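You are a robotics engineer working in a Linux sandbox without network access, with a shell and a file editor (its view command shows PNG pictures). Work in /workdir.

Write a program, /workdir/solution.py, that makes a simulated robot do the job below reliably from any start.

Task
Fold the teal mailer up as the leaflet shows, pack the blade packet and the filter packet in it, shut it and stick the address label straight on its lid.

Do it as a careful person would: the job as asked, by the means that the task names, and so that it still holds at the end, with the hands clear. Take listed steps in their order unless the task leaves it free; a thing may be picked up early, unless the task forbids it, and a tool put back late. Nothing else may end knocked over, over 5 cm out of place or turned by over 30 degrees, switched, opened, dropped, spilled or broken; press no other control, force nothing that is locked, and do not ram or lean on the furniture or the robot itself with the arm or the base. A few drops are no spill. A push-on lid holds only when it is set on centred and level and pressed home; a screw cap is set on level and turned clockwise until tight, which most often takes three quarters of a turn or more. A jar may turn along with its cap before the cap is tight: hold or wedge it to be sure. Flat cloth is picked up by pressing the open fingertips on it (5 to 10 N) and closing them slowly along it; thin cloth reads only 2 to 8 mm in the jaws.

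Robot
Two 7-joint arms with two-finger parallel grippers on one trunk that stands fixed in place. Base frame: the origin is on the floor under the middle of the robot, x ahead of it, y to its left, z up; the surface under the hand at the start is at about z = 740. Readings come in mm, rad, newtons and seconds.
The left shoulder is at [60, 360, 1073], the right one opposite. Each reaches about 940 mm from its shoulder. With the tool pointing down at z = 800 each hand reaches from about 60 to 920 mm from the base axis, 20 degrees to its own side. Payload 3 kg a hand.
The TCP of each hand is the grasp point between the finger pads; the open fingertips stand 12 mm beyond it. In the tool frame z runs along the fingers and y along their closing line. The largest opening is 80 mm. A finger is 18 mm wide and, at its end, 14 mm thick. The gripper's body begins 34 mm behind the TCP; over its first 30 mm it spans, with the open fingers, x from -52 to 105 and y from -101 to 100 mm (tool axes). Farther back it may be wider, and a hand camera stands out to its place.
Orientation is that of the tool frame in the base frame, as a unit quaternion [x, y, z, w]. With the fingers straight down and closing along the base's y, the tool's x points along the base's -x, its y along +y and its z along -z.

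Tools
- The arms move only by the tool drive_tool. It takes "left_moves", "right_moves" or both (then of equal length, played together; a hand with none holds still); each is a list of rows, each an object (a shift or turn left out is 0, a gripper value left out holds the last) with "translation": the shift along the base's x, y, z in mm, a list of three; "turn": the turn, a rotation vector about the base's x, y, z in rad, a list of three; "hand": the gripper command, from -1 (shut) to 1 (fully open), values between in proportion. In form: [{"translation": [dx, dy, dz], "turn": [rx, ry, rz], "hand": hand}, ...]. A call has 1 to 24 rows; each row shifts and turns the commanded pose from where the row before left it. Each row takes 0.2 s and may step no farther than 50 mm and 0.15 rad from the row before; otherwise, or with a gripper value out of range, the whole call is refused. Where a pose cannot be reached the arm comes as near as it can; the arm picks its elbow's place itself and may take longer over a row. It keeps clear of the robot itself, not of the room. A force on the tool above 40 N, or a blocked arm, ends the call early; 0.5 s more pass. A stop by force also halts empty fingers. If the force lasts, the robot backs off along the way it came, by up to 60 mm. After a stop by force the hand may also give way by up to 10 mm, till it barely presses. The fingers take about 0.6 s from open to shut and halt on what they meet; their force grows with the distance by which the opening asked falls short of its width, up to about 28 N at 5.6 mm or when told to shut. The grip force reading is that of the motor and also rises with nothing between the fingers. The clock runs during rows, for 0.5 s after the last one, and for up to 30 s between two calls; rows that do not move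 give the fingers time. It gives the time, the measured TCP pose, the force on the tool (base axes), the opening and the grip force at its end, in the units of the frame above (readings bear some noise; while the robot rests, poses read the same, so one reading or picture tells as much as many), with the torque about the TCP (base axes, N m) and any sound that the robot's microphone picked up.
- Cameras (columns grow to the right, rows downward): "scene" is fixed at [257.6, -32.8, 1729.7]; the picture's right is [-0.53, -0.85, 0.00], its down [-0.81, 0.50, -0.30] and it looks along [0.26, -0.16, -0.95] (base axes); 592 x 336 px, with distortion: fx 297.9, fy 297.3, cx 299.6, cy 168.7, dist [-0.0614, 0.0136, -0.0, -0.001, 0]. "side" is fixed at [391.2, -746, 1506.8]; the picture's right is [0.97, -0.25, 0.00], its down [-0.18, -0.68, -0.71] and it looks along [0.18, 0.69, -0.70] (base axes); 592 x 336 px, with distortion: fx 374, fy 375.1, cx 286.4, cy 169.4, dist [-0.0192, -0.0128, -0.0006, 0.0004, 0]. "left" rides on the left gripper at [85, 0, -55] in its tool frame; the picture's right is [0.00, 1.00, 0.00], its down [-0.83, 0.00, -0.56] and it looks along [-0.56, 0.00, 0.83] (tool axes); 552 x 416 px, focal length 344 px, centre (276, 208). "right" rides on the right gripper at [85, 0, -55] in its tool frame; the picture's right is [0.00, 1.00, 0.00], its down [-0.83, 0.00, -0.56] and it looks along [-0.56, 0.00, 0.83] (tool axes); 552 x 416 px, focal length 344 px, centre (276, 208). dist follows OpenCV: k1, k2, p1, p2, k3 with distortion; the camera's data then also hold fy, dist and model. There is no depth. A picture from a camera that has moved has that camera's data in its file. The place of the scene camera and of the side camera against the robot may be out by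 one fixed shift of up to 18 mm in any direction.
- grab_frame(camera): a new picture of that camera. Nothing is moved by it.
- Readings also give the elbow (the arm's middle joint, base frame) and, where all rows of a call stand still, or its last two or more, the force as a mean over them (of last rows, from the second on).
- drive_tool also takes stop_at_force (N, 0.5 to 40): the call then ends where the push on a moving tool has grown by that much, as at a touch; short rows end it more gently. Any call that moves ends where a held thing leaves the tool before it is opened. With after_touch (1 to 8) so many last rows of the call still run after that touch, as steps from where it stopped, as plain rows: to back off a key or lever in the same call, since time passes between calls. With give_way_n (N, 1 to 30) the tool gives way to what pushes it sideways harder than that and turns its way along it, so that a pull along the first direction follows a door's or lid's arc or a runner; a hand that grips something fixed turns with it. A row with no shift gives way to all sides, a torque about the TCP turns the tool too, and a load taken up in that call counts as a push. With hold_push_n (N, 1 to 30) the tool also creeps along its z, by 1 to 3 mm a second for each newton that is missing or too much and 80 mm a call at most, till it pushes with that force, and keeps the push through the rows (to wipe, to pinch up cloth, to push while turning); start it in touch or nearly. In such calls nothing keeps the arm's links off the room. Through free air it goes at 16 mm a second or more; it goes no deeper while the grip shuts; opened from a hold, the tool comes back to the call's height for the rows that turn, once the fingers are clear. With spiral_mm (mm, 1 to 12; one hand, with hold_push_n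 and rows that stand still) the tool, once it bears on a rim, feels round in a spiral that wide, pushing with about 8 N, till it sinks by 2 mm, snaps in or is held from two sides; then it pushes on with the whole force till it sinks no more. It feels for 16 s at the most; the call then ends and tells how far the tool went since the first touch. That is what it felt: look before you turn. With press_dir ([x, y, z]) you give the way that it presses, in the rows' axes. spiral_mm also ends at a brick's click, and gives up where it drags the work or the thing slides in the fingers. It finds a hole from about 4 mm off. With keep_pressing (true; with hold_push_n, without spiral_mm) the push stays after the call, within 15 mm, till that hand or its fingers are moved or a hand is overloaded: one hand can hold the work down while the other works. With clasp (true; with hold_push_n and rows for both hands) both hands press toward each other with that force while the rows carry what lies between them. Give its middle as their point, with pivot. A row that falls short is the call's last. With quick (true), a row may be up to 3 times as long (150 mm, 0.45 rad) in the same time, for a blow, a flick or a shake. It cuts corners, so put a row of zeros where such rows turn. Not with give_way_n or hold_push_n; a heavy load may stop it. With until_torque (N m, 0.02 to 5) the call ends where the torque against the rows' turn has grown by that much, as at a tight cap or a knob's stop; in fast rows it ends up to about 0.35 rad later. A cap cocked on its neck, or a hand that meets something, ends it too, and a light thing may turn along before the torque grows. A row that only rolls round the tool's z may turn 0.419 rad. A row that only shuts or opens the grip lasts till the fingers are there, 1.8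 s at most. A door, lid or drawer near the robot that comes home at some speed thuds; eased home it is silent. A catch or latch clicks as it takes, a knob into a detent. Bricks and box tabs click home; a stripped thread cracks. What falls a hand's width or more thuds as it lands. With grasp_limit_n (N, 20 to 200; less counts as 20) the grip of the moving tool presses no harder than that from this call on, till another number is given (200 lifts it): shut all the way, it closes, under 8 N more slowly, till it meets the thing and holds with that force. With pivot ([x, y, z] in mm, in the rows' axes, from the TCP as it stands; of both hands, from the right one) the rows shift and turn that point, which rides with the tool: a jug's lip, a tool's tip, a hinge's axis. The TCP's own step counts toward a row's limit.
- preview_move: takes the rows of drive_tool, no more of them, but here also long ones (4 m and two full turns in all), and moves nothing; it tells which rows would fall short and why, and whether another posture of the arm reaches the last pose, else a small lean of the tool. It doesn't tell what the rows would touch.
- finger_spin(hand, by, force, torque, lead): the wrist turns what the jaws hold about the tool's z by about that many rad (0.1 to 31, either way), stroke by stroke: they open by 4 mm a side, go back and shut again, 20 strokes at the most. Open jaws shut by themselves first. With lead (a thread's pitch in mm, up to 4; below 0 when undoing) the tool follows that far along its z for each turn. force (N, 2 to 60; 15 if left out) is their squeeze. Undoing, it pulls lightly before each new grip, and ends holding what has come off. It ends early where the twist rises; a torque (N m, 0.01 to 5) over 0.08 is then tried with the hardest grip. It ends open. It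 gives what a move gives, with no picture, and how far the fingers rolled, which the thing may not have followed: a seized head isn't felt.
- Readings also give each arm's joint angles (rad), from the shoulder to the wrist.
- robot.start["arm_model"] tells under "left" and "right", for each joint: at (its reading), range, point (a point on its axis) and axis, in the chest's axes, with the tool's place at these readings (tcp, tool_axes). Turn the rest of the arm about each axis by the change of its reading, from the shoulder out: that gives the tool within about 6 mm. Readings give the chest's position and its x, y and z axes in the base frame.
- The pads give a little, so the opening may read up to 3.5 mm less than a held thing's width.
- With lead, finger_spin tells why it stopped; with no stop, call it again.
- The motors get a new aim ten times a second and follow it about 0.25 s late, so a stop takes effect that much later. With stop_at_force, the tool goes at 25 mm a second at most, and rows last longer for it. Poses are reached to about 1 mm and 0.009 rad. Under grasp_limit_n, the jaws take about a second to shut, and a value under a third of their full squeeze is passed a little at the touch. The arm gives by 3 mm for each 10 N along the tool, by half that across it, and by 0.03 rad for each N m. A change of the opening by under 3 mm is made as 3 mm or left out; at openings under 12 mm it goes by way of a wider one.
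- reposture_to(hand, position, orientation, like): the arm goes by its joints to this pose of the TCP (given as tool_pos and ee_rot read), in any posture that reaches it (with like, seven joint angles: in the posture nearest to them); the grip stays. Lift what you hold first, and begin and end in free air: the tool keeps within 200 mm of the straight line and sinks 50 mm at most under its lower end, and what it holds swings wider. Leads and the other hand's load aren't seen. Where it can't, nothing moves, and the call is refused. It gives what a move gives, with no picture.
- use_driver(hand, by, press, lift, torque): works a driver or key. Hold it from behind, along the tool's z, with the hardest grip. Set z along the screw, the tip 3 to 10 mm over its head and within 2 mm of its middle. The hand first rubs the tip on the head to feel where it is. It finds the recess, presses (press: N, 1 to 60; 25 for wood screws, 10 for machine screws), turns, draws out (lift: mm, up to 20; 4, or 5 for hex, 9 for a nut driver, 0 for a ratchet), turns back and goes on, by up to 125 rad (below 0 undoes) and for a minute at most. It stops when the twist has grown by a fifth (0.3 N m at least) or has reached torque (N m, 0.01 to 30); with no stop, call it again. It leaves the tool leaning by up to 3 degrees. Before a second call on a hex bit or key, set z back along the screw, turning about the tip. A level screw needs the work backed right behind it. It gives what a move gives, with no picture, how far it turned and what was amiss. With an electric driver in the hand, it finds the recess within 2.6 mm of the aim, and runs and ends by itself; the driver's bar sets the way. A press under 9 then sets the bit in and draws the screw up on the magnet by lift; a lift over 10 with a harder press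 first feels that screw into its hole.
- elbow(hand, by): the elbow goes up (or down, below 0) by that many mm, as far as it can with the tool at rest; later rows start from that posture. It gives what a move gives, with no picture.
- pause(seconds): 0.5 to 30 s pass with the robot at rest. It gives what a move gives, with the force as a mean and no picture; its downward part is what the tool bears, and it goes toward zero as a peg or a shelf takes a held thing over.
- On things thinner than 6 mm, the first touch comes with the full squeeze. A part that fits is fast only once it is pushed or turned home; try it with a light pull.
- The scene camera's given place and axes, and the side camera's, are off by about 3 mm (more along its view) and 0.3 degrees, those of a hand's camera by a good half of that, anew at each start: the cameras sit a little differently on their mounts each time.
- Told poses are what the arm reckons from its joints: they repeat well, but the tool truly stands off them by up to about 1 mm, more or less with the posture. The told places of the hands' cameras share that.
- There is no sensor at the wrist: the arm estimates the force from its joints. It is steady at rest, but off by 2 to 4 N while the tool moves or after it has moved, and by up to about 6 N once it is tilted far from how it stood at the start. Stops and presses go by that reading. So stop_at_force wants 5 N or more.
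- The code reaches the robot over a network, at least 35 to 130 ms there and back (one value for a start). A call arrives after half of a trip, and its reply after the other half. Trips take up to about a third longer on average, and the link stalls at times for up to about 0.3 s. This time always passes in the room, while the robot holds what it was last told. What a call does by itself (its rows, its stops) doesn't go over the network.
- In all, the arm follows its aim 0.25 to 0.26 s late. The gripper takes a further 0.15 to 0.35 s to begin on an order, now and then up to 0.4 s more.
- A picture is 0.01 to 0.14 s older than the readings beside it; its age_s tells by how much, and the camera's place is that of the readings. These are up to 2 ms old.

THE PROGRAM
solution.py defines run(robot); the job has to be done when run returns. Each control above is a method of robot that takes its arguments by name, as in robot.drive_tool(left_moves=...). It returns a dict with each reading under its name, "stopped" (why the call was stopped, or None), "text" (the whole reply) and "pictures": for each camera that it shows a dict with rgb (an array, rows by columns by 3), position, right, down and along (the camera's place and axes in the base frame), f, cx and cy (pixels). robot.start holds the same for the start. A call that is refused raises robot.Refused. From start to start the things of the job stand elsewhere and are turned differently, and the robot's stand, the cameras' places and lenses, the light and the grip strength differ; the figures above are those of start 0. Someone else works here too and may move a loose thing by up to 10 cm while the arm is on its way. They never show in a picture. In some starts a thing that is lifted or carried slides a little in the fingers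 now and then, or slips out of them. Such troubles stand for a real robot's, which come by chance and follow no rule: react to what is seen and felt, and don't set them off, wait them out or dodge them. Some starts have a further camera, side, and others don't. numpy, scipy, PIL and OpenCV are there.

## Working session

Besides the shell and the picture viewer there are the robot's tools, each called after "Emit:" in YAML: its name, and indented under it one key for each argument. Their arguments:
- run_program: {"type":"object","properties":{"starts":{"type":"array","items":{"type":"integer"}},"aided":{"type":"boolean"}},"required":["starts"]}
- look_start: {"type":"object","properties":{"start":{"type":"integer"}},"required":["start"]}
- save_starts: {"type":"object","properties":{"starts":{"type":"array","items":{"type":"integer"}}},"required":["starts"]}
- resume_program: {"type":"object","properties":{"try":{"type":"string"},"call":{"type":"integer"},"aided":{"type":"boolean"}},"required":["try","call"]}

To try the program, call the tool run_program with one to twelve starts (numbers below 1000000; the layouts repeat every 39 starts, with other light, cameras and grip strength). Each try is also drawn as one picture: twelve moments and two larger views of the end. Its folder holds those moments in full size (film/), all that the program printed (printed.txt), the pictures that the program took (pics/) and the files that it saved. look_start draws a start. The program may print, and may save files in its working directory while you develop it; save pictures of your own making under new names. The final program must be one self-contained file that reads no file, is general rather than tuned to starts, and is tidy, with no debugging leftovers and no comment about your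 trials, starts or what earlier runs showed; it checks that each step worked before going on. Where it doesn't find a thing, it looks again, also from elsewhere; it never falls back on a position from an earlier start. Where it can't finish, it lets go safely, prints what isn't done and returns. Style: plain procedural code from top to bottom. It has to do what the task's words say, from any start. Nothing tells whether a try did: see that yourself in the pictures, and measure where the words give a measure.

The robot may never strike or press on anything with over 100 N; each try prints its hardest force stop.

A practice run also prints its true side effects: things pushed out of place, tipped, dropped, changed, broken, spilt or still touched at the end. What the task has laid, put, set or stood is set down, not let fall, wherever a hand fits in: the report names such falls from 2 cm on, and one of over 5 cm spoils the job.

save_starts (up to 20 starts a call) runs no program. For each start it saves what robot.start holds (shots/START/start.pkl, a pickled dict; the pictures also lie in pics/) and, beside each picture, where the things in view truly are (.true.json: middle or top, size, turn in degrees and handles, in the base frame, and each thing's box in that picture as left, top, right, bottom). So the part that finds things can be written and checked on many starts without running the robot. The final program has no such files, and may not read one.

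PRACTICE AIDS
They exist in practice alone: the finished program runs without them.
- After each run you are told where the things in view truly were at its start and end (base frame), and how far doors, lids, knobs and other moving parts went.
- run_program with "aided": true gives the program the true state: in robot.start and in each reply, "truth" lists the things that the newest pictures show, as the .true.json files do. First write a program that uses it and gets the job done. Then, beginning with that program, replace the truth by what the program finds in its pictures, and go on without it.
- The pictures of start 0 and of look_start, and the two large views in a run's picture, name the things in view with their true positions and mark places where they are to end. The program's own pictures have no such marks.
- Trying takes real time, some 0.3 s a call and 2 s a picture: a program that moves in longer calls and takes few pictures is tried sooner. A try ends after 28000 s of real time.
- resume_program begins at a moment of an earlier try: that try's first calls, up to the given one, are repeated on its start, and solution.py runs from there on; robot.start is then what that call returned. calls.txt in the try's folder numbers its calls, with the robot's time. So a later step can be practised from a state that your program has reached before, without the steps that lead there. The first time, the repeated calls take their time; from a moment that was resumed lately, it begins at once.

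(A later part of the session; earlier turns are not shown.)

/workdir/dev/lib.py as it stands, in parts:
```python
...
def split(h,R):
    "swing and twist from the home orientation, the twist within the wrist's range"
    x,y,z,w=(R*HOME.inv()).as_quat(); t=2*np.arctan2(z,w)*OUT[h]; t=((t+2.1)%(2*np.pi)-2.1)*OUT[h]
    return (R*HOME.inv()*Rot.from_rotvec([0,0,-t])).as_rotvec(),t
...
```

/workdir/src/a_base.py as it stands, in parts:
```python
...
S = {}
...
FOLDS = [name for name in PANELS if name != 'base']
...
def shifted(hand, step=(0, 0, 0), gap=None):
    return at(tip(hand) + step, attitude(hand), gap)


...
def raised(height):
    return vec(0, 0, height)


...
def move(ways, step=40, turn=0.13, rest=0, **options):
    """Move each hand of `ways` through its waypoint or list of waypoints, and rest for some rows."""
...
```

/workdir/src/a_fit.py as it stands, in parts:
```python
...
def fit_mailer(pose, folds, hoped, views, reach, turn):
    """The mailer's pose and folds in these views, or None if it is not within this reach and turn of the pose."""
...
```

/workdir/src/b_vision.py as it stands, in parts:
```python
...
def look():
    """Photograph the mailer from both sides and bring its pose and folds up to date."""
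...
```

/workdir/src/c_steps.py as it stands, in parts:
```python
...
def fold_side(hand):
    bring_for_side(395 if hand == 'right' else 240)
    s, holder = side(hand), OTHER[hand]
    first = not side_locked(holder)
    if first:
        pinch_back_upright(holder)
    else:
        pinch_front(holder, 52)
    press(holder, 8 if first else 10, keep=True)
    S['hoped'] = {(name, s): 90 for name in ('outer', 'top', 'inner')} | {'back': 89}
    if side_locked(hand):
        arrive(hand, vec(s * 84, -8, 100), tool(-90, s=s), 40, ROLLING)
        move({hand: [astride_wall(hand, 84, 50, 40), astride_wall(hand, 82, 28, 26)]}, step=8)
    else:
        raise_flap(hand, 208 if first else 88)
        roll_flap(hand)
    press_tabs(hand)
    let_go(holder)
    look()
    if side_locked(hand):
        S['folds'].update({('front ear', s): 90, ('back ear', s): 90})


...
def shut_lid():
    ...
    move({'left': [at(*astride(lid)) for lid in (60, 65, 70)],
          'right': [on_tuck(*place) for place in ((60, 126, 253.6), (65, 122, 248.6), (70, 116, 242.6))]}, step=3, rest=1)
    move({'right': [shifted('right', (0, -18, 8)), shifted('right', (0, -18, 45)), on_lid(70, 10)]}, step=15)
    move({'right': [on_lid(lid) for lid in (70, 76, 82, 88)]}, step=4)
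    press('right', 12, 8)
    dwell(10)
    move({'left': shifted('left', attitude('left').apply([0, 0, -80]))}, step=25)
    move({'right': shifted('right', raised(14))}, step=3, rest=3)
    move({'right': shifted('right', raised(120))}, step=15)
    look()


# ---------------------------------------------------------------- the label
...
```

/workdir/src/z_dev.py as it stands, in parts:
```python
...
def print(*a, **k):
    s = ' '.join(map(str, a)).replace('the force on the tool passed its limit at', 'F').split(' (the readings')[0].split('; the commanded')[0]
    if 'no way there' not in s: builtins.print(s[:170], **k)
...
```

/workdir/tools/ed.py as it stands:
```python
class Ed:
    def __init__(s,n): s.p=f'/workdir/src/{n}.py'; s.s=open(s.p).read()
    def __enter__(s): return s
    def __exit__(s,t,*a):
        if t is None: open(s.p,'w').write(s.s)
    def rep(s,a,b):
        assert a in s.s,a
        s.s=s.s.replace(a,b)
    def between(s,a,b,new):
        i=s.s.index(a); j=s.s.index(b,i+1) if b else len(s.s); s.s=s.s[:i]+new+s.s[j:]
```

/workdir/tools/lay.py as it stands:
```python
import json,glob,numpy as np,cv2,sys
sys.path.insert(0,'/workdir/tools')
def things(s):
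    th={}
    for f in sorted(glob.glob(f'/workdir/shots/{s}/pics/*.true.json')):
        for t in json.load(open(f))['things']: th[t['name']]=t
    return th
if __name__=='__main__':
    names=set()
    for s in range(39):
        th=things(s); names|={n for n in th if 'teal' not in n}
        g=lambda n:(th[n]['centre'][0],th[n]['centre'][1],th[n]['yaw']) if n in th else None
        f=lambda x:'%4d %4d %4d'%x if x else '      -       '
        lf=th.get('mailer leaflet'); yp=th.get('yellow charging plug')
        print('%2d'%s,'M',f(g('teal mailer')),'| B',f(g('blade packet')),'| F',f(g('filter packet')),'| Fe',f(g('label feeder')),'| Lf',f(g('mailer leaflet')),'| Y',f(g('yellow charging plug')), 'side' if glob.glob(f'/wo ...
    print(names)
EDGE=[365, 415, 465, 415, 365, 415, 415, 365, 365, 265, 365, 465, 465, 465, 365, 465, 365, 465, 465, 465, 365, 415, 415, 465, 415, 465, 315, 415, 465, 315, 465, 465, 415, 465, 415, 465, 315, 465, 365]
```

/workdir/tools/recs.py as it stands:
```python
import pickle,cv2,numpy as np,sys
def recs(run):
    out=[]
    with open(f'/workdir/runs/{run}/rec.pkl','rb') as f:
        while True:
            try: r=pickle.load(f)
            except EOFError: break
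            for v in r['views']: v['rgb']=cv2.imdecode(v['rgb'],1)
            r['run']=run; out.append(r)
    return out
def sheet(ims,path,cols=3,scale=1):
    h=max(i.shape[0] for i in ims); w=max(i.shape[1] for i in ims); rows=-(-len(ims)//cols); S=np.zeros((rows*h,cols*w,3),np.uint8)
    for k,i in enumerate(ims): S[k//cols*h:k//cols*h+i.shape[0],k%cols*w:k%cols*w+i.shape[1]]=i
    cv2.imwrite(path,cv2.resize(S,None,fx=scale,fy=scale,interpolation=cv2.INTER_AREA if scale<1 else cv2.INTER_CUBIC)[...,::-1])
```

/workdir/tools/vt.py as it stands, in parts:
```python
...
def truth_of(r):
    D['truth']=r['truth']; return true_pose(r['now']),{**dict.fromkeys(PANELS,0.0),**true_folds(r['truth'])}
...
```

Emit:
resume_program:
  try: "063_start163"
  call: 369
  aided: true

```text
start 163: the program ran to its end; ended at 1117 s after 198 calls; force stops 6, the hardest at 42 N; side effects: none; picture: runs/066_start163/film.png
truly, at the start (base frame, mm): teal mailer middle [492.0, -180.0, 741.0], turned -78.0 degrees; blade packet middle [698.0, 198.0, 748.0], turned 137.0 degrees; teal mailer inside top [496.0, -179.0, 743.0], turned -78.0 degrees; filter packet middle [653.0, 85.0, 748.0], turned -33.0 degrees; address label middle [589.0, -449.0, 815.0], turned -64.0 degrees; teal mailer right front ear middle [435.0, -303.0, 741.0], turned to -0.0 degrees (shut 90.0, open 0.0); teal mailer right outer wall middle [516.0, -295.0, 741.0], turned to -0.0 degrees (shut 90.0, open 0.0); teal mailer right wall top middle [523.0, -326.0, 741.0], turned to 0.0 degrees (shut 90.0, open 0.0); teal mailer right inner wall middle [530.0, -358.0, 741.0], turned to 0.0 degrees (shut 90.0, open 0.0); teal mailer front wall middle [411.0, -197.0, 741.0], turned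 to 0.0 degrees (shut 90.0, open 0.0); yellow charging plug middle [624.0, 281.0, 746.0], turned -90.0 degrees; teal mailer right back ear middle [595.0, -269.0, 741.0], turned to 0.0 degrees (shut 90.0, open 0.0); label feeder middle [630.0, -429.0, 777.0], turned -64.0 degrees; teal mailer left lid wing middle [634.0, -50.0, 741.0], turned to 0.0 degrees (shut 90.0, open 0.0); yellow charging plug middle [624.0, 329.0, 746.0], turned -90.0 degrees; teal mailer back wall middle [574.0, -163.0, 741.0], turned to -0.0 degrees (shut 90.0, open 0.0)
truly, at the end (base frame, mm): teal mailer middle [557.0, -15.0, 741.0], turned 90.0 degrees; blade packet middle [439.0, 202.0, 748.0], turned 180.0 degrees; teal mailer inside top [553.0, -15.0, 743.0], turned 90.0 degrees; filter packet middle [655.0, 201.0, 748.0], turned 0.0 degrees; address label middle [589.0, -449.0, 815.0], turned -64.0 degrees; teal mailer right lid wing middle [455.0, 65.0, 830.0], turned to 84.3 degrees (shut 90.0, open 0.0); teal mailer right wall top middle [558.0, 70.0, 800.0], turned to 89.4 degrees (shut 90.0, open 0.0); teal mailer left lid wing middle [454.0, -90.0, 830.0], turned to 91.8 degrees (shut 90.0, open 0.0); teal mailer right back ear middle [527.0, 71.0, 769.0], turned to 89.5 degrees (shut 90.0, open 0.0); teal mailer tuck flap middle [410.0, -14.0, 842.0], turned to 102.4 degrees (shut 90.0, open 0.0); teal mailer left wall top middle [556.0, -100.0, 800.0], turned to 82.6 degrees (shut 90.0, open 0.0); teal mailer right outer wall middle [558.0, 74.0, 771.0], turned to 89.5 degrees (shut 90.0, open 0.0); teal mailer right inner wall middle [558.0, 67.0, 771.0], turned to 89.9 degrees (shut 90.0, open 0.0); teal mailer right front ear middle [588.0, 70.0, 769.0], turned to 89.5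 degrees (shut 90.0, open 0.0); teal mailer lid middle [451.0, -14.0, 809.0], turned to -79.1 degrees (shut 90.0, open 0.0); red charging lead middle [503.0, 305.0, 743.0]
truly, parts that move: teal mailer right front ear turns from 90 (shut) to 0 (open) degrees: -0 at the start, -52 to 152.4 on the way, 89.5 at the end; teal mailer right outer wall turns from 90 (shut) to 0 (open) degrees: -0 at the start, -0.8 to 90.5 on the way, 89.5 at the end; teal mailer right wall top turns from 90 (shut) to 0 (open) degrees: 0 at the start, -0.3 to 98.8 on the way, 89.4 at the end; teal mailer right inner wall turns from 90 (shut) to 0 (open) degrees: 0 at the start, -0.2 to 104 on the way, 89.9 at the end; teal mailer front wall turns from 90 (shut) to 0 (open) degrees: 0 at the start, 0 to 152.9 on the way, 90.3 at the end; teal mailer right back ear turns from 90 (shut) to 0 (open) degrees: 0 at the start, -0.6 to 135.3 on the way, 89.5 at the end; teal mailer left lid wing turns from 90 (shut) to 0 (open) degrees: 0 at the start, 0 to 155.1 on the way, 91.8 at the end; teal mailer back wall turns from 90 (shut) to 0 (open) degrees: -0 at the start, -0.2 to 134.6 on the way, 89.6 at the end
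331 776s run (551 14 90) e(-11 -10 -4) m0.55 fr=90 ba=88 li=-78 tu=106 fe+=90 be+=90 o+=90 t+=90 i+=90 w+=94 fe-=13 be-=78 w-=94 w+:94/84 t-:-0/80
345 801s bring (551 -40 90)  m0.53  w+:94/84 be-:78/90 o-:-0/90 t-:-0/80 i-:-0/99
   ! 353 fold_ears/fold_front_ear:1297 stopped in row 16 (right hand): the force on the tool passed 
Trouble with folding the right ears: stopped in row 16 (right hand): F 40 N
364 834s ensure (559 -3 90)  m0.56  w+:94/84 t-:-0/80
378 860s bring (550 -40 90)  m0.51  w+:94/84 be-:78/90 o-:-0/90 t-:-0/80 i-:-0/99
   ! 386 fold_ears/fold_front_ear:1297 stopped in row 16 (right hand): the force on the tool passed 
Trouble with folding the right ears: stopped in row 16 (right hand): F 40 N
396 892s ensure (556 -13 90)  m0.55  w+:94/84 t-:-0/81
410 916s bring (550 -40 90)  m0.53  w+:94/84 be-:78/90 o-:-0/90 t-:-0/81 i-:-0/98
   ! 418 fold_ears/fold_front_ear:1297 stopped in row 16 (left hand): the force on the tool passed  
Trouble with folding the right ears: stopped in row 16 (left hand): F 40 N
428 948s ensure (556 -15 90)  m0.52  w+:94/84 t-:-0/81
442 972s bring (549 -39 90)  m0.53  w+:94/84 be-:78/90 o-:-0/90 t-:-0/81 i-:-0/98
   ! 450 fold_ears/fold_front_ear:1297 stopped in row 16 (right hand): the force on the tool passed 
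Trouble with folding the right ears: stopped in row 16 (right hand): F 42 N
460 1005s ensure (558 -17 89)  m0.53  w+:94/84 t-:-0/82
474 1028s bring (551 -40 90)  m0.52  w+:94/84 be-:78/90 o-:-0/90 t-:-0/82 i-:-0/97
   ! 482 fold_ears/fold_front_ear:1297 stopped in row 16 (right hand): the force on the tool passed 
Trouble with folding the right ears: stopped in row 16 (right hand): F 42 N
492 1060s ensure (557 -18 90)  m0.51  w+:94/84 t-:-0/82
506 1084s bring (551 -40 90)  m0.54  w+:94/84 be-:78/90 o-:-0/90 t-:-0/82 i-:-0/97
   ! 514 fold_ears/fold_front_ear:1297 stopped in row 16 (right hand): the force on the tool passed 
Trouble with folding the right ears: stopped in row 16 (right hand): F 40 N
524 1117s ensure (557 -16 89)  m0.54  w+:94/84 t-:-0/83
Stopped (gave up on folding the right ears). Not done: folding the mailer, packing it, shutting it, labelling it.
```

```bash
cd /workdir && tools/mkres 063_start163 369 "_s=survey
def survey(x): _s(x); S['latched']={'left':True,'right':False}"
```

```text
1874 solution.py
state of call 369
```

Emit:
resume_program:
  try: "063_start163"
  call: 369
  aided: true

```text
start 163: the program ran to its end; ended at 1139 s after 219 calls; force stops 0; side effects: none; picture: runs/067_start163/film.png
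truly, at the start (base frame, mm): teal mailer middle [492.0, -180.0, 741.0], turned -78.0 degrees; blade packet middle [698.0, 198.0, 748.0], turned 137.0 degrees; teal mailer inside top [496.0, -179.0, 743.0], turned -78.0 degrees; filter packet middle [653.0, 85.0, 748.0], turned -33.0 degrees; address label middle [589.0, -449.0, 815.0], turned -64.0 degrees; teal mailer right front ear middle [435.0, -303.0, 741.0], turned to -0.0 degrees (shut 90.0, open 0.0); teal mailer right outer wall middle [516.0, -295.0, 741.0], turned to -0.0 degrees (shut 90.0, open 0.0); teal mailer right wall top middle [523.0, -326.0, 741.0], turned to 0.0 degrees (shut 90.0, open 0.0); teal mailer right inner wall middle [530.0, -358.0, 741.0], turned to 0.0 degrees (shut 90.0, open 0.0); teal mailer front wall middle [411.0, -197.0, 741.0], turned to 0.0 degrees (shut 90.0, open 0.0); yellow charging plug middle [624.0, 281.0, 746.0], turned -90.0 degrees; teal mailer right back ear middle [595.0, -269.0, 741.0], turned to 0.0 degrees (shut 90.0, open 0.0); label feeder middle [630.0, -429.0, 777.0], turned -64.0 degrees; teal mailer left lid wing middle [634.0, -50.0, 741.0], turned to 0.0 degrees (shut 90.0, open 0.0); yellow charging plug middle [624.0, 329.0, 746.0], turned -90.0 degrees; teal mailer back wall middle [574.0, -163.0, 741.0], turned to -0.0 degrees (shut 90.0, open 0.0)
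truly, at the end (base frame, mm): teal mailer middle [535.0, -41.0, 741.0], turned 86.0 degrees; blade packet middle [506.0, -38.0, 751.0], turned 84.0 degrees; teal mailer inside top [531.0, -41.0, 743.0], turned 86.0 degrees; filter packet middle [548.0, -41.0, 751.0], turned 86.0 degrees; address label middle [528.0, -23.0, 799.0], turned -94.0 degrees; teal mailer left wall top middle [530.0, -126.0, 800.0], turned to 89.6 degrees (shut 90.0, open 0.0); teal mailer right wall top middle [541.0, 44.0, 799.0], turned to 93.3 degrees (shut 90.0, open 0.0); teal mailer left outer wall middle [529.0, -129.0, 771.0], turned to 89.5 degrees (shut 90.0, open 0.0); teal mailer right outer wall middle [541.0, 47.0, 771.0], turned to 89.5 degrees (shut 90.0, open 0.0); teal mailer left lid wing middle [529.0, -117.0, 776.0], turned to 92.1 degrees (shut 90.0, open 0.0); teal mailer right lid wing middle [539.0, 36.0, 776.0], turned to 88.9 degrees (shut 90.0, open 0.0); teal mailer left inner wall middle [530.0, -122.0, 771.0], turned to 89.7 degrees (shut 90.0, open 0.0); teal mailer right inner wall middle [540.0, 40.0, 771.0], turned to 86.0 degrees (shut 90.0, open 0.0); label feeder middle [630.0, -429.0, 777.0], turned -64.0 degrees; red charging lead middle [503.0, 305.0, 743.0]; yellow charging plug middle [624.0, 281.0, 746.0], turned -90.0 degrees
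truly, parts that move: teal mailer right front ear turns from 90 (shut) to 0 (open) degrees: -0 at the start, -0 to 89.6 on the way, 89.5 at the end; teal mailer right outer wall turns from 90 (shut) to 0 (open) degrees: -0 at the start, -0 to 90.1 on the way, 89.5 at the end; teal mailer right wall top turns from 90 (shut) to 0 (open) degrees: 0 at the start, 0 to 93.3 on the way, 93.3 at the end; teal mailer right inner wall turns from 90 (shut) to 0 (open) degrees: 0 at the start, 0 to 89.6 on the way, 86 at the end; teal mailer front wall turns from 90 (shut) to 0 (open) degrees: 0 at the start, 0 to 90.6 on the way, 89.3 at the end; teal mailer right back ear turns from 90 (shut) to 0 (open) degrees: 0 at the start, 0 to 89.6 on the way, 89.5 at the end; teal mailer left lid wing turns from 90 (shut) to 0 (open) degrees: 0 at the start, 0 to 92.3 on the way, 92.1 at the end; teal mailer back wall turns from 90 (shut) to 0 (open) degrees: -0 at the start, -0 to 91.3 on the way, 91.2 at the end
374 775s run (551 15 90) e(-23 1 0)  fr=90 ba=93 li=-84 tu=106 fe+=90 be+=90 o+=90 t+=90 i+=90 w+=94 fe-=85 be-=78 o-=88 t-=90 i-=90 w-=94 w+:94/84 be-:78/90 t-:90/80 i-:
415 848s bring (535 -41 90)   be-=90 w+:94/84
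440 891s pack (534 -40 90)  m0.71  w+:94/84
460 923s pack (534 -41 90)    w+:94/84
495 1004s shut_lid (529 -40 86) e(-5 0 -0)  li=80 tu=88 
529 1049s held [ 0.  4. -1.] m0.85
543 1080s lay_label (529 -40 87) e(-5 -0 0)   
543 1080s on lid e(-2 -2 1) m1.00
588 1139s dab_label (530 -41 86) e(-5 0 0)   
The mailer is folded, packed, shut and labelled.
```

```bash
cd /workdir && tools/L 067_start163 462 496 330 | sed 's/fe[+-]=[0-9]* //g; s/be[+-]=[0-9]* //g; s/o[+-]=[0-9]* //g' | cut -c1-230; tail -3 runs/067_start163/log.txt | cut -c1-400
```

```text
462 930s raise_lid/arrive:341 | l(89 -35 118) F(2 -0 1) g0.0 | box(0 -1) y90 z1 t0 | fr=90 ba=89 li=-83 t+=90 i+=90 w+=84 t-=90 i-=90 
463 931s shut_lid/raise_lid:1559 | l(79 -35 71) F(0 0 1) g0.0 | box(0 -1) y90 z1 t0 | fr=90 ba=89 li=-83 t+=90 i+=90 w+=84 t-=90 i-=90 
464 933s raise_lid/press:299 | l(78 -36 67) F(1 3 16) g0.0 | box(0 -1) y90 z1 t0 | fr=90 ba=89 li=-83 t+=90 i+=90 w+=84 t-=90 i-=90 
465 936s from_any/attempt:328 | l(78 -36 67) F(-0 2 17) g0.0 | r(-62 124 200) F(-3 -1 -3) g80.0 | box(0 -1) y90 z1 t0 | fr=90 ba=89 li=-83 tu=103 t+=90 i+=90 w+=84 w-=92 
466 937s raise_lid/arrive:341 | l(78 -36 67) F(-0 3 15) g0.0 | r(-42 124 151) F(-2 1 -2) g50.0 | box(0 -1) y90 z1 t0 | fr=90 ba=89 li=-83 tu=103 t+=90 i+=90 w+=84 w-=92 
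467 940s shut_lid/raise_lid:1565 | l(78 -36 67) F(-1 2 15) g0.0 | r(-31 145 101) F(0 -1 -1) g20.0 | box(0 -1) y90 z1 t0 | fr=90 ba=89 li=-83 tu=103 t+=92 i+=88 w+=84 w-=92 
468 940s shut_lid/raise_lid:1566 | l(78 -36 67) F(-1 2 15) g0.0 | r(-28 150 89) F(-0 -2 0) g20.0 | box(0 -1) y90 z1 t0 | fr=90 ba=89 li=-83 tu=103 t+=92 i+=88 w+=84 w-=92 
469 942s raise_lid/grip:312 | l(78 -36 67) F(-1 2 16) g0.0 | r(-28 150 89) F(0 -3 -1) g2.8 | box(0 -1) y90 z1 t0 | fr=90 ba=89 li=-82 tu=106 t+=92 i+=88 w+=84 w-=92 
470 947s shut_lid/raise_lid:1571 | l(78 -36 67) F(0 1 17) g0.0 | r(-29 -22 159) F(-1 -1 4) g2.8 | box(-0 -4) y91 z1 t0 | fr=90 li=34 tu=4 t+=93 i+=86 w+=86 t-=90 w-=92 
471 949s shut_lid/raise_lid:1572 | l(168 -35 121) F(1 1 1) g0.0 | box(-0 -1) y91 z1 t0 | fr=90 li=36 t+=93 i+=86 w+=86 t-=90 i-=90 w-=92 
472 950s shut_lid/raise_lid:1573 | r(-29 -45 132) F(-0 -1 -1) g2.8 | box(-0 0) y90 z1 t0 | fr=90 li=56 tu=-18 t+=93 w+=88 t-=90 i-=90 w-=92 
473 951s repose/rise:322 | l(169 -35 200) F(-1 2 1) g0.0 | box(-0 1) y90 z1 t0 | fr=90 li=56 tu=-18 t+=93 w+=88 t-=90 i-=90 w-=92 
474 955s from_any/attempt:328 | l(94 74 200) F(1 -1 1) g0.0 | box(-0 1) y90 z1 t0 | fr=90 li=56 tu=-18 t+=93 w+=88 t-=90 i-=90 w-=92 
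475 956s shut_lid/arrive:341 | l(33 74 100) F(-0 -0 3) g54.0 | box(-0 2) y90 z2 t0 | fr=90 ba=91 li=56 tu=-18 t+=93 i+=86 w+=88 t-=90 w-=92 
476 958s _run_code/shut_lid:1596 | l(27 45 72) F(1 -0 0) g54.0 | box(-0 2) y90 z1 t0 | ba=91 li=56 tu=-18 t+=93 i+=86 w+=88 t-=90 w-=92 
477 959s _run_code/shut_lid:1597 | l(25 39 67) F(-1 3 1) g54.0 | box(-0 2) y90 z1 t0 | ba=91 li=55 tu=-18 t+=93 i+=86 w+=88 t-=90 w-=92 
478 961s let_go/grip:312 | r(-29 -44 131) F(2 -3 -5) g59.4 | box(0 0) y90 z1 t0 | ba=91 li=53 tu=9 t+=93 i+=86 w+=88 t-=90 w-=92 
479 962s shut_lid/let_go:346 | r(-46 -93 193) F(1 -0 -4) g59.4 | box(0 0) y90 z1 t0 | fr=90 ba=91 li=53 tu=9 t+=93 i+=86 w+=88 w-=92 
480 965s _run_code/shut_lid:1599 | r(-11 -76 145) F(-1 -4 -1) g0.0 | box(0 0) y90 z1 t0 | fr=90 ba=91 li=53 tu=13 t+=93 i+=86 w+=88 w-=92 
481 969s _run_code/shut_lid:1600 | r(-11 -42 80) F(1 -5 -1) g0.0 | box(-0 4) y87 z1 t0 | fr=90 ba=91 li=57 tu=120 t+=93 i+=86 w+=88 t-=90 w-=92 
482 971s _run_code/shut_lid:1601 | l(25 36 63) F(-1 4 4) g51.0 | r(-11 -53 65) F(1 -2 -3) g0.0 | box(1 3) y86 z1 t0 | fr=90 ba=91 li=66 tu=107 t+=93 i+=86 w+=88 w-=92 
483 973s _run_code/shut_lid:1603 | r(-10 -27 107) F(0 -4 -1) g0.0 | box(1 2) y86 z1 t0 | fr=90 ba=91 li=66 tu=104 t+=93 i+=86 w+=88 t-=90 w-=92 
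484 976s _run_code/shut_lid:1604 | r(-11 -38 67) F(-0 -2 1) g0.0 | box(-0 0) y86 z1 t0 | fr=89 ba=91 li=88 tu=92 t+=93 i+=86 w+=89 t-=90 w-=92 
485 978s shut_lid/press:299 | r(-11 -39 61) F(-3 1 11) g0.0 | box(-0 0) y86 z2 t0 | fr=89 ba=91 li=91 tu=88 t+=93 i+=86 w+=89 w-=92 
486 989s shut_lid/dwell:316 | r(-10 -39 61) F(-2 1 10) g0.0 | box(1 0) y86 z2 t0 | fr=89 ba=91 li=91 tu=88 t+=93 i+=86 w+=89 w-=92 
487 990s _run_code/shut_lid:1607 | l(39 81 125) F(1 -0 1) g51.2 | r(-10 -39 61) F(-2 1 10) g0.0 | box(1 0) y86 z2 t0 | fr=89 li=91 tu=88 t+=93 w+=89 t-=90 i-=90 w-=92 
488 992s _run_code/shut_lid:1608 | r(-11 -38 70) F(1 -1 -3) g0.0 | box(1 0) y86 z1 t0 | fr=89 li=91 tu=88 t+=93 w+=89 t-=90 i-=90 w-=92 
489 995s _run_code/shut_lid:1609 | r(-11 -38 190) F(-1 -1 -4) g0.0 | box(0 0) y86 z1 t0 | fr=89 ba=91 li=91 t+=93 i+=86 w+=89 t-=90 
490 996s views_from_both_sides/rise:322 | l(39 81 200) F(-1 -0 1) g51.2 | box(0 0) y86 z1 t0 | fr=89 ba=91 li=91 tu=88 t+=93 w+=89 t-=90 i-=90 w-=92 
491 999s from_any/attempt:328 | l(240 -1 310) F(1 -1 2) g51.2 | box(1 0) y86 z1 t0 | fr=89 li=91 tu=88 t+=93 w+=89 t-=90 i-=90 w-=92 
492 1002s from_any/attempt:328 | r(-240 1 310) F(-0 -1 -1) g0.0 | box(1 0) y86 z1 t0 | t+=93 i+=86 w+=89 t-=90 i-=90 w-=92 
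493 1004s attempt/views_from_both_sides:797 | l(240 -1 310) F(0 0 1) g80.0 | r(-240 1 310) F(-0 -0 -0) g80.0 | box(1 0) y86 z1 t0 | t+=93 i+=86 w+=89 t-=90 i-=90 w-=92 
496 1014s from_any/attempt:328 | r(539 -431 210) F(0 1 -1) g80.0 | box(534 -40) y86 z1 t0 | li=91 t+=93 i+=86 w+=89 t-=90 
585 1137s from_any/attempt:328 | r(-239 -14 310) F(1 -4 -2) g79.8 q-0.6,-0.3,0.7,2.3,0.2,1.0,-1.6 | box(-0 -6) y86 z1 t0 | o+=90 t+=93 i+=86 w+=89 o-=90 t-=90 i-=90 w-=92 
586 1139s attempt/views_from_both_sides:797 | l(240 15 310) F(-0 2 1) g80.0 q-0.4,-0.2,0.7,2.3,0.1,1.0,-1.3 | r(-240 -14 310) F(1 -3 -3) g79.8 q-0.6,-0.3,0.7,2.3,0.2,1.0,-1.6 | box(-0 -6) y86 z1 t0 | o+=90 t+=93 i+=86 w+=89 o-=90 t-=90 i-=90 w-=92 
# dab_label (530 -41 86) e(-5 0 0)   
```

View /workdir/runs/067_start163/film.png

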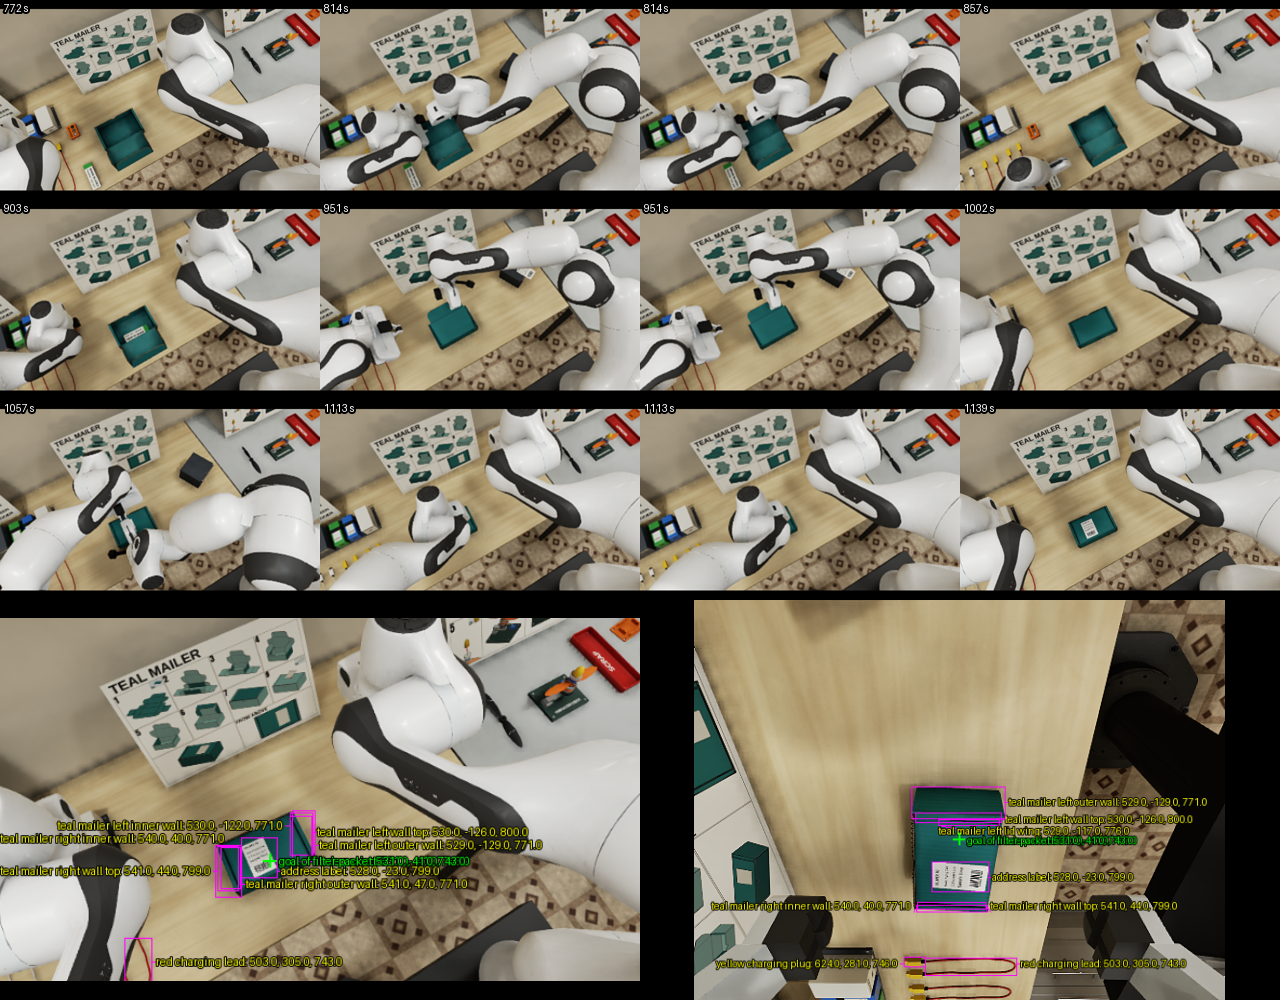

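```bash
cd /workdir && cat tools/vt.py | head -40; cat tools/t_mailer.py | head -50; grep -h "shut_lid (" runs/0[56]*/log.txt | cut -c1-100
```

```text
"""offline harness: loads the dev program without running it"""
import sys,os,pickle,time; sys.path.insert(0,'/workdir/tools')
from recs import *
os.makedirs('/tmp/vt',exist_ok=True); os.chdir('/tmp/vt')
src=''.join(open(f'/workdir/src/{n}.py').read() for n in ('a_base','a_fit','b_vision','c_steps','d_run'))
exec(compile(src,'sol','exec'),globals())
real={k:v for k,v in globals().items() if k.startswith('read_') or k in ('call','label_on_lid','balance_colours')}
exec(compile(open('/workdir/src/z_dev.py').read(),'dev','exec'),globals())
globals().update(real)
from lay import EDGE
S.update(pose={},balance=dict.fromkeys(HANDS,np.float32([1,1,1])),mount=dict.fromkeys(HANDS,vec(0,0)))
FULL=['055_start0','055_start31','055_start26','055_start33','054_start23']
SURV=[f'056_start{k}' for k in (48,68,75,77,74,69,53,41,50,58,61,64)]
def load(run):
    R=recs(run); k=int(run.split('start')[1])%39
    for r in R:
        r['true edge']=EDGE[k]; S['edge']=EDGE[k]
        if r['kind']=='table': del S['edge']
        for i,v in enumerate(r['views']):
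            v.setdefault('gap',80 if r['kind']=='packet' else 0)
            v.setdefault('hand',{'packet':'left','label':'right','held':'left'}.get(r['kind'],HANDS[i%2]))
            v['balance']=colour_balance(v)
    return R
def truth_of(r):
    D['truth']=r['truth']; return true_pose(r['now']),{**dict.fromkeys(PANELS,0.0),**true_folds(r['truth'])}
def overlay(v,shape,vals,box=(140,380,130,420),z=2,clue=False,tv=None):
    im=np.dstack([np.uint8(127+127*v['clue'])]*3) if clue else np.uint8(255*(v['rgb']/255)**0.7)
    im=cv2.resize(im,None,fx=z,fy=z,interpolation=cv2.INTER_CUBIC)
    for val,col in ((tv,(0,255,0)),(vals,(255,0,255))):
        if val is None: continue
        P=shape(val,v); sh,n=rim_points(P,v,2)
        for p in sh@project(v,np.vstack(P)): cv2.circle(im,tuple(np.round((p+.5)*z-.5).astype(int).tolist()),1,col,-1)
    return im[box[0]*z:box[1]*z,box[2]*z:box[3]*z]
exec(open('/workdir/tools/vt.py').read())
cv2.setNumThreads(1); M=[]
for run in sys.argv[1:]:
    R=load(run); read_blank(R[0]['views']); F=None
    for r in R:
        if r['kind']!='mailer': continue
        pose,folds=truth_of(r); st=r['S']; hoped=dict(st['hoped']); F=F or dict(st['folds'])
        if 'back' in hoped and 'lid' in hoped: hoped.pop('tuck',0)
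        for s in (1,-1):
            if ('back ear',s) in hoped: F['back ear',s]=hoped.pop(('back ear',s))
        t0=time.time(); f=fit_mailer(st['pose']['mailer'],F,hoped,r['views'],r['reach'],r['turn']); M.append(S['match'])
        if f is None: print(run,r['n'],'NONE'); continue
        F=f[1]
        for s in (1,-1):
            if locked(F,s): F['back ear',s]=F['front ear',s]=90
        if pose is None: continue
        e=f[0]-pose; e[2]=wrap(e[2]); fe={n:F[n]-folds[n] for n in FOLDS}
        if np.abs(e).max()>3.5 or max(map(abs,fe.values()))>6 or S['match']<0.7: print(run,r['n'],np.round(e,1),'%.2f'%S['match'],' '.join('%s=%.0f(%.0f)'%(short(n),F[n],folds[n]) for n,x in fe.items() if abs(x)>6),flush=True)
print('%.1fs'%(time.time()-t0),np.round(np.percentile(M,[0,5,50,100]),2))
# shut_lid (526 -37 86)   li=84 tu=90 
# shut_lid (535 -42 86)   li=101 tu=90 
# shut_lid (478 -39 87)   li=95 tu=88 
# shut_lid (524 -39 87) e(-3 1 0)  li=83 tu=88 
# shut_lid (531 -40 87)   li=95 tu=88 
# shut_lid (538 -40 86)   li=89 tu=88 
# shut_lid (540 -41 86)   li=95 tu=88 
# shut_lid (534 -41 86)   li=86 tu=90 
# shut_lid (535 -41 86)   li=85 tu=89 
# shut_lid (547 -37 86)   li=87 tu=88 
# shut_lid (541 -39 87)   li=85 tu=88 
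# shut_lid (535 -42 86)   li=85 tu=90 
# shut_lid (534 -38 87)   li=89 tu=88 be-:78/90 t-:90/80 i-:90/99
# shut_lid (528 -39 88)   li=95 tu=88 be+:78/90 t+:90/81 i+:90/98
# shut_lid (546 -24 86) e(-3 1 -0)  li=84 tu=88 
# shut_lid (529 -40 86) e(-5 0 -0)  li=80 tu=88 
```

```bash
cd /workdir && cat > tools/t_shut.py <<'E'
exec(open('/workdir/tools/vt.py').read())
import glob
cv2.setNumThreads(1)
old=leeway
def tight(k):
    def lw(values, moving):
        l=old(values,moving)
        if values[3+FOLDS.index('lid')]>74: l[3+FOLDS.index('lid')]=k
        return l
    return lw
for d in sorted(glob.glob('/workdir/runs/05[79]*')+glob.glob('/workdir/runs/06[237]*')):
    run=d.split('/')[-1]
    if not os.path.exists(d+'/rec.pkl'): continue
    for r in recs(run):
        st=r['S']
        if r['kind']!='mailer' or st['hoped'].get('lid')!=91: continue
        S.update(st); pose,folds=truth_of(r); out=[]
        if pose is None: continue
        for k in (4,1,0.3):
            leeway=tight(k)
            f=fit_mailer(st['pose']['mailer'],st['folds'],st['hoped'],r['views'],r['reach'],r['turn'])
            out.append('%s li%.0f ba%.0f m%.2f'%(np.round(f[0]-pose,1),f[1]['lid'],f[1]['back'],S['match']))
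        print(run,' | '.join(out),flush=True)
E
OMP_NUM_THREADS=1 python tools/t_shut.py
```

```text
Traceback (most recent call last):
  File "/workdir/tools/t_shut.py", line 21, in <module>
    f=fit_mailer(st['pose']['mailer'],st['folds'],st['hoped'],r['views'],r['reach'],r['turn'])
  File "sol", line 668, in fit_mailer
  File "sol", line 436, in with_clues
KeyError: 'balance'
```

```bash
cd /workdir && sed -i "s/    for r in recs(run):/    for r in load(run):/" tools/t_shut.py && sed -i "s/S.update(st); pose/S['mount']=st['mount']; pose/" tools/t_shut.py && OMP_NUM_THREADS=1 python tools/t_shut.py
```

```text
057_start113 [-3.5  1.3  0.1] li83 ba92 m0.89 | [-3.9  1.4  0.1] li90 ba92 m0.85 | [-3.8  1.3  0. ] li91 ba92 m0.83
057_start92 [-1.9  0.5  0.3] li83 ba93 m0.84 | [-2.1  0.5  0.1] li90 ba93 m0.75 | [-2.1  0.5  0.1] li91 ba93 m0.75
059_start126 [0.2 0.6 0. ] li95 ba88 m0.95 | [0.2 0.6 0. ] li91 ba88 m0.95 | [0.2 0.6 0. ] li91 ba88 m0.95
059_start146 [-2.7  1.4  0. ] li83 ba91 m0.90 | [-2.9  1.4  0. ] li91 ba91 m0.92 | [-2.9  1.4  0. ] li91 ba91 m0.92
059_start79 [-1.6  1.4  0.2] li95 ba89 m0.95 | [-1.6  1.4  0.2] li91 ba89 m0.95 | [-1.6  1.4  0.2] li91 ba89 m0.95
059_start80 [1.5 0.2 0.1] li89 ba91 m0.84 | [1.6 0.2 0. ] li90 ba91 m0.84 | [ 1.8  0.3 -0. ] li91 ba91 m0.84
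059_start81 [ 2.1  0.5 -0. ] li95 ba88 m0.94 | [ 2.   0.5 -0. ] li91 ba88 m0.94 | [2.1 0.5 0. ] li91 ba88 m0.93
059_start82 [ 0.2 -1.  -0.2] li86 ba88 m0.96 | [ 0.3 -0.9 -0.2] li89 ba88 m0.96 | [-0.1 -0.8 -0.1] li91 ba88 m0.94
062_start168 [0.1 1.4 0.1] li85 ba89 m0.96 | [ 0.1  1.4 -0.1] li89 ba89 m0.95 | [-0.2  1.7 -0.1] li91 ba89 m0.95
063_start156 [ 0.   2.2 -0. ] li87 ba89 m0.90 | [ 0.1  2.2 -0.1] li89 ba89 m0.89 | [ 0.1  2.2 -0.1] li91 ba89 m0.88
063_start161 [ 1.5 -0.5 -0. ] li85 ba89 m0.96 | [ 1.4 -0.6 -0. ] li91 ba89 m0.96 | [ 1.3 -0.6 -0. ] li91 ba89 m0.96
063_start162 [1.3 0.6 0.1] li85 ba89 m0.95 | [ 1.2  1.1 -0. ] li90 ba89 m0.89 | [ 1.2  1.3 -0. ] li91 ba89 m0.89
063_start163 [-1.4  0.8  0.2] li89 ba93 m0.81 | [-1.1  0.8  0. ] li90 ba93 m0.80 | [-1.1  0.8  0. ] li91 ba93 m0.79
063_start164 [-1.2  1.1  0. ] li95 ba88 m0.90 | [-1.2  1.1  0. ] li91 ba88 m0.90 | [-1.2  1.1  0. ] li91 ba88 m0.90
063_start166 [-2.7  1.2 -0.1] li84 ba93 m0.79 | [-1.7  1.1 -0.3] li90 ba93 m0.77 | [-1.4  1.3 -0.3] li91 ba93 m0.77
067_start163 [-5.1  0.9 -0.1] li80 ba95 m0.75 | [-4.   1.  -0.2] li88 ba95 m0.73 | [-2.9  1.8 -0.2] li91 ba95 m0.74
```

```bash
cd /workdir && python - <<'E'
s=open('tools/t_shut.py').read()
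s=s.replace("for k in (4,1,0.3):","st['folds'].update({'back':91,'front':89.5,**{(n,s):90 for n in ('outer','top','inner','wing','front ear','back ear') for s in (1,-1)}})\n        for k in (4,1):")
open('tools/t_shut.py','w').write(s)
E
OMP_NUM_THREADS=1 python tools/t_shut.py
```

```text
057_start113 [-2.7  3.1 -0.1] li84 ba91 m0.86 | [-2.2  3.  -0.2] li89 ba91 m0.84
057_start92 [ 0.  -1.3  0.1] li84 ba91 m0.87 | [ 0.3 -1.   0. ] li89 ba91 m0.86
059_start126 [-1.   0.9 -0. ] li85 ba91 m0.92 | [-0.8  1.   0. ] li89 ba91 m0.91
059_start146 [-1.7  1.1  0.1] li88 ba91 m0.91 | [-1.8  1.2  0.1] li89 ba91 m0.92
059_start79 [-1.5  1.2  0.1] li85 ba91 m0.92 | [-1.4  1.3  0. ] li89 ba91 m0.86
059_start80 [ 1.3 -0.1  0. ] li87 ba91 m0.85 | [ 1.3 -0.  -0. ] li89 ba91 m0.84
059_start81 [1.  1.2 0. ] li87 ba91 m0.84 | [1.2 1.2 0.1] li89 ba91 m0.82
059_start82 [-1.5 -1.1 -0.2] li84 ba91 m0.91 | [-1.4 -0.9 -0.2] li88 ba91 m0.87
062_start168 [-0.9  0.9 -0.1] li85 ba91 m0.95 | [-0.8  1.1 -0.1] li89 ba91 m0.88
063_start156 [-1.2  1.8 -0. ] li85 ba91 m0.89 | [-1.2  2.1 -0. ] li89 ba91 m0.90
063_start161 [ 0.6 -0.2 -0.1] li85 ba91 m0.97 | [ 0.7 -0.3 -0. ] li89 ba91 m0.94
063_start162 [-0.   0.7  0. ] li84 ba91 m0.91 | [ 0.   0.9 -0.1] li89 ba91 m0.85
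063_start163 [-0.7 -0.8  0. ] li84 ba91 m0.86 | [-0.5 -0.6  0.1] li89 ba91 m0.88
063_start164 [-2.   1.4  0.1] li84 ba91 m0.88 | [-1.9  1.7  0.1] li89 ba91 m0.83
063_start166 [-1.2 -0.  -0.3] li86 ba91 m0.95 | [-1.3  0.2 -0.2] li89 ba91 m0.95
067_start163 [-0.6 -0.6 -0. ] li84 ba91 m0.93 | [-0.5 -0.4 -0.1] li88 ba91 m0.89
```

```bash
cd /workdir && PYTHONPATH=tools python - <<'E'
from ed import *
with Ed('c_steps') as e:
    e.rep('''        S['folds'].update({('front ear', s): 90, ('back ear', s): 90})
''','''        square = [(name, s) for name in ('outer', 'top', 'inner', 'front ear', 'back ear')]
        S['folds'].update(dict.fromkeys(square if first else square + ['front', 'back'], 90))
''')
    e.rep('''    move({'right': shifted('right', raised(120))}, step=15)
    look()
''','''    move({'right': shifted('right', raised(120))}, step=15)
    S['folds'].update({'back': 91, ('wing', 1): 90, ('wing', -1): 90})
    look()
''')
E
tools/mkdev
```

```text
1867 solution.py
```

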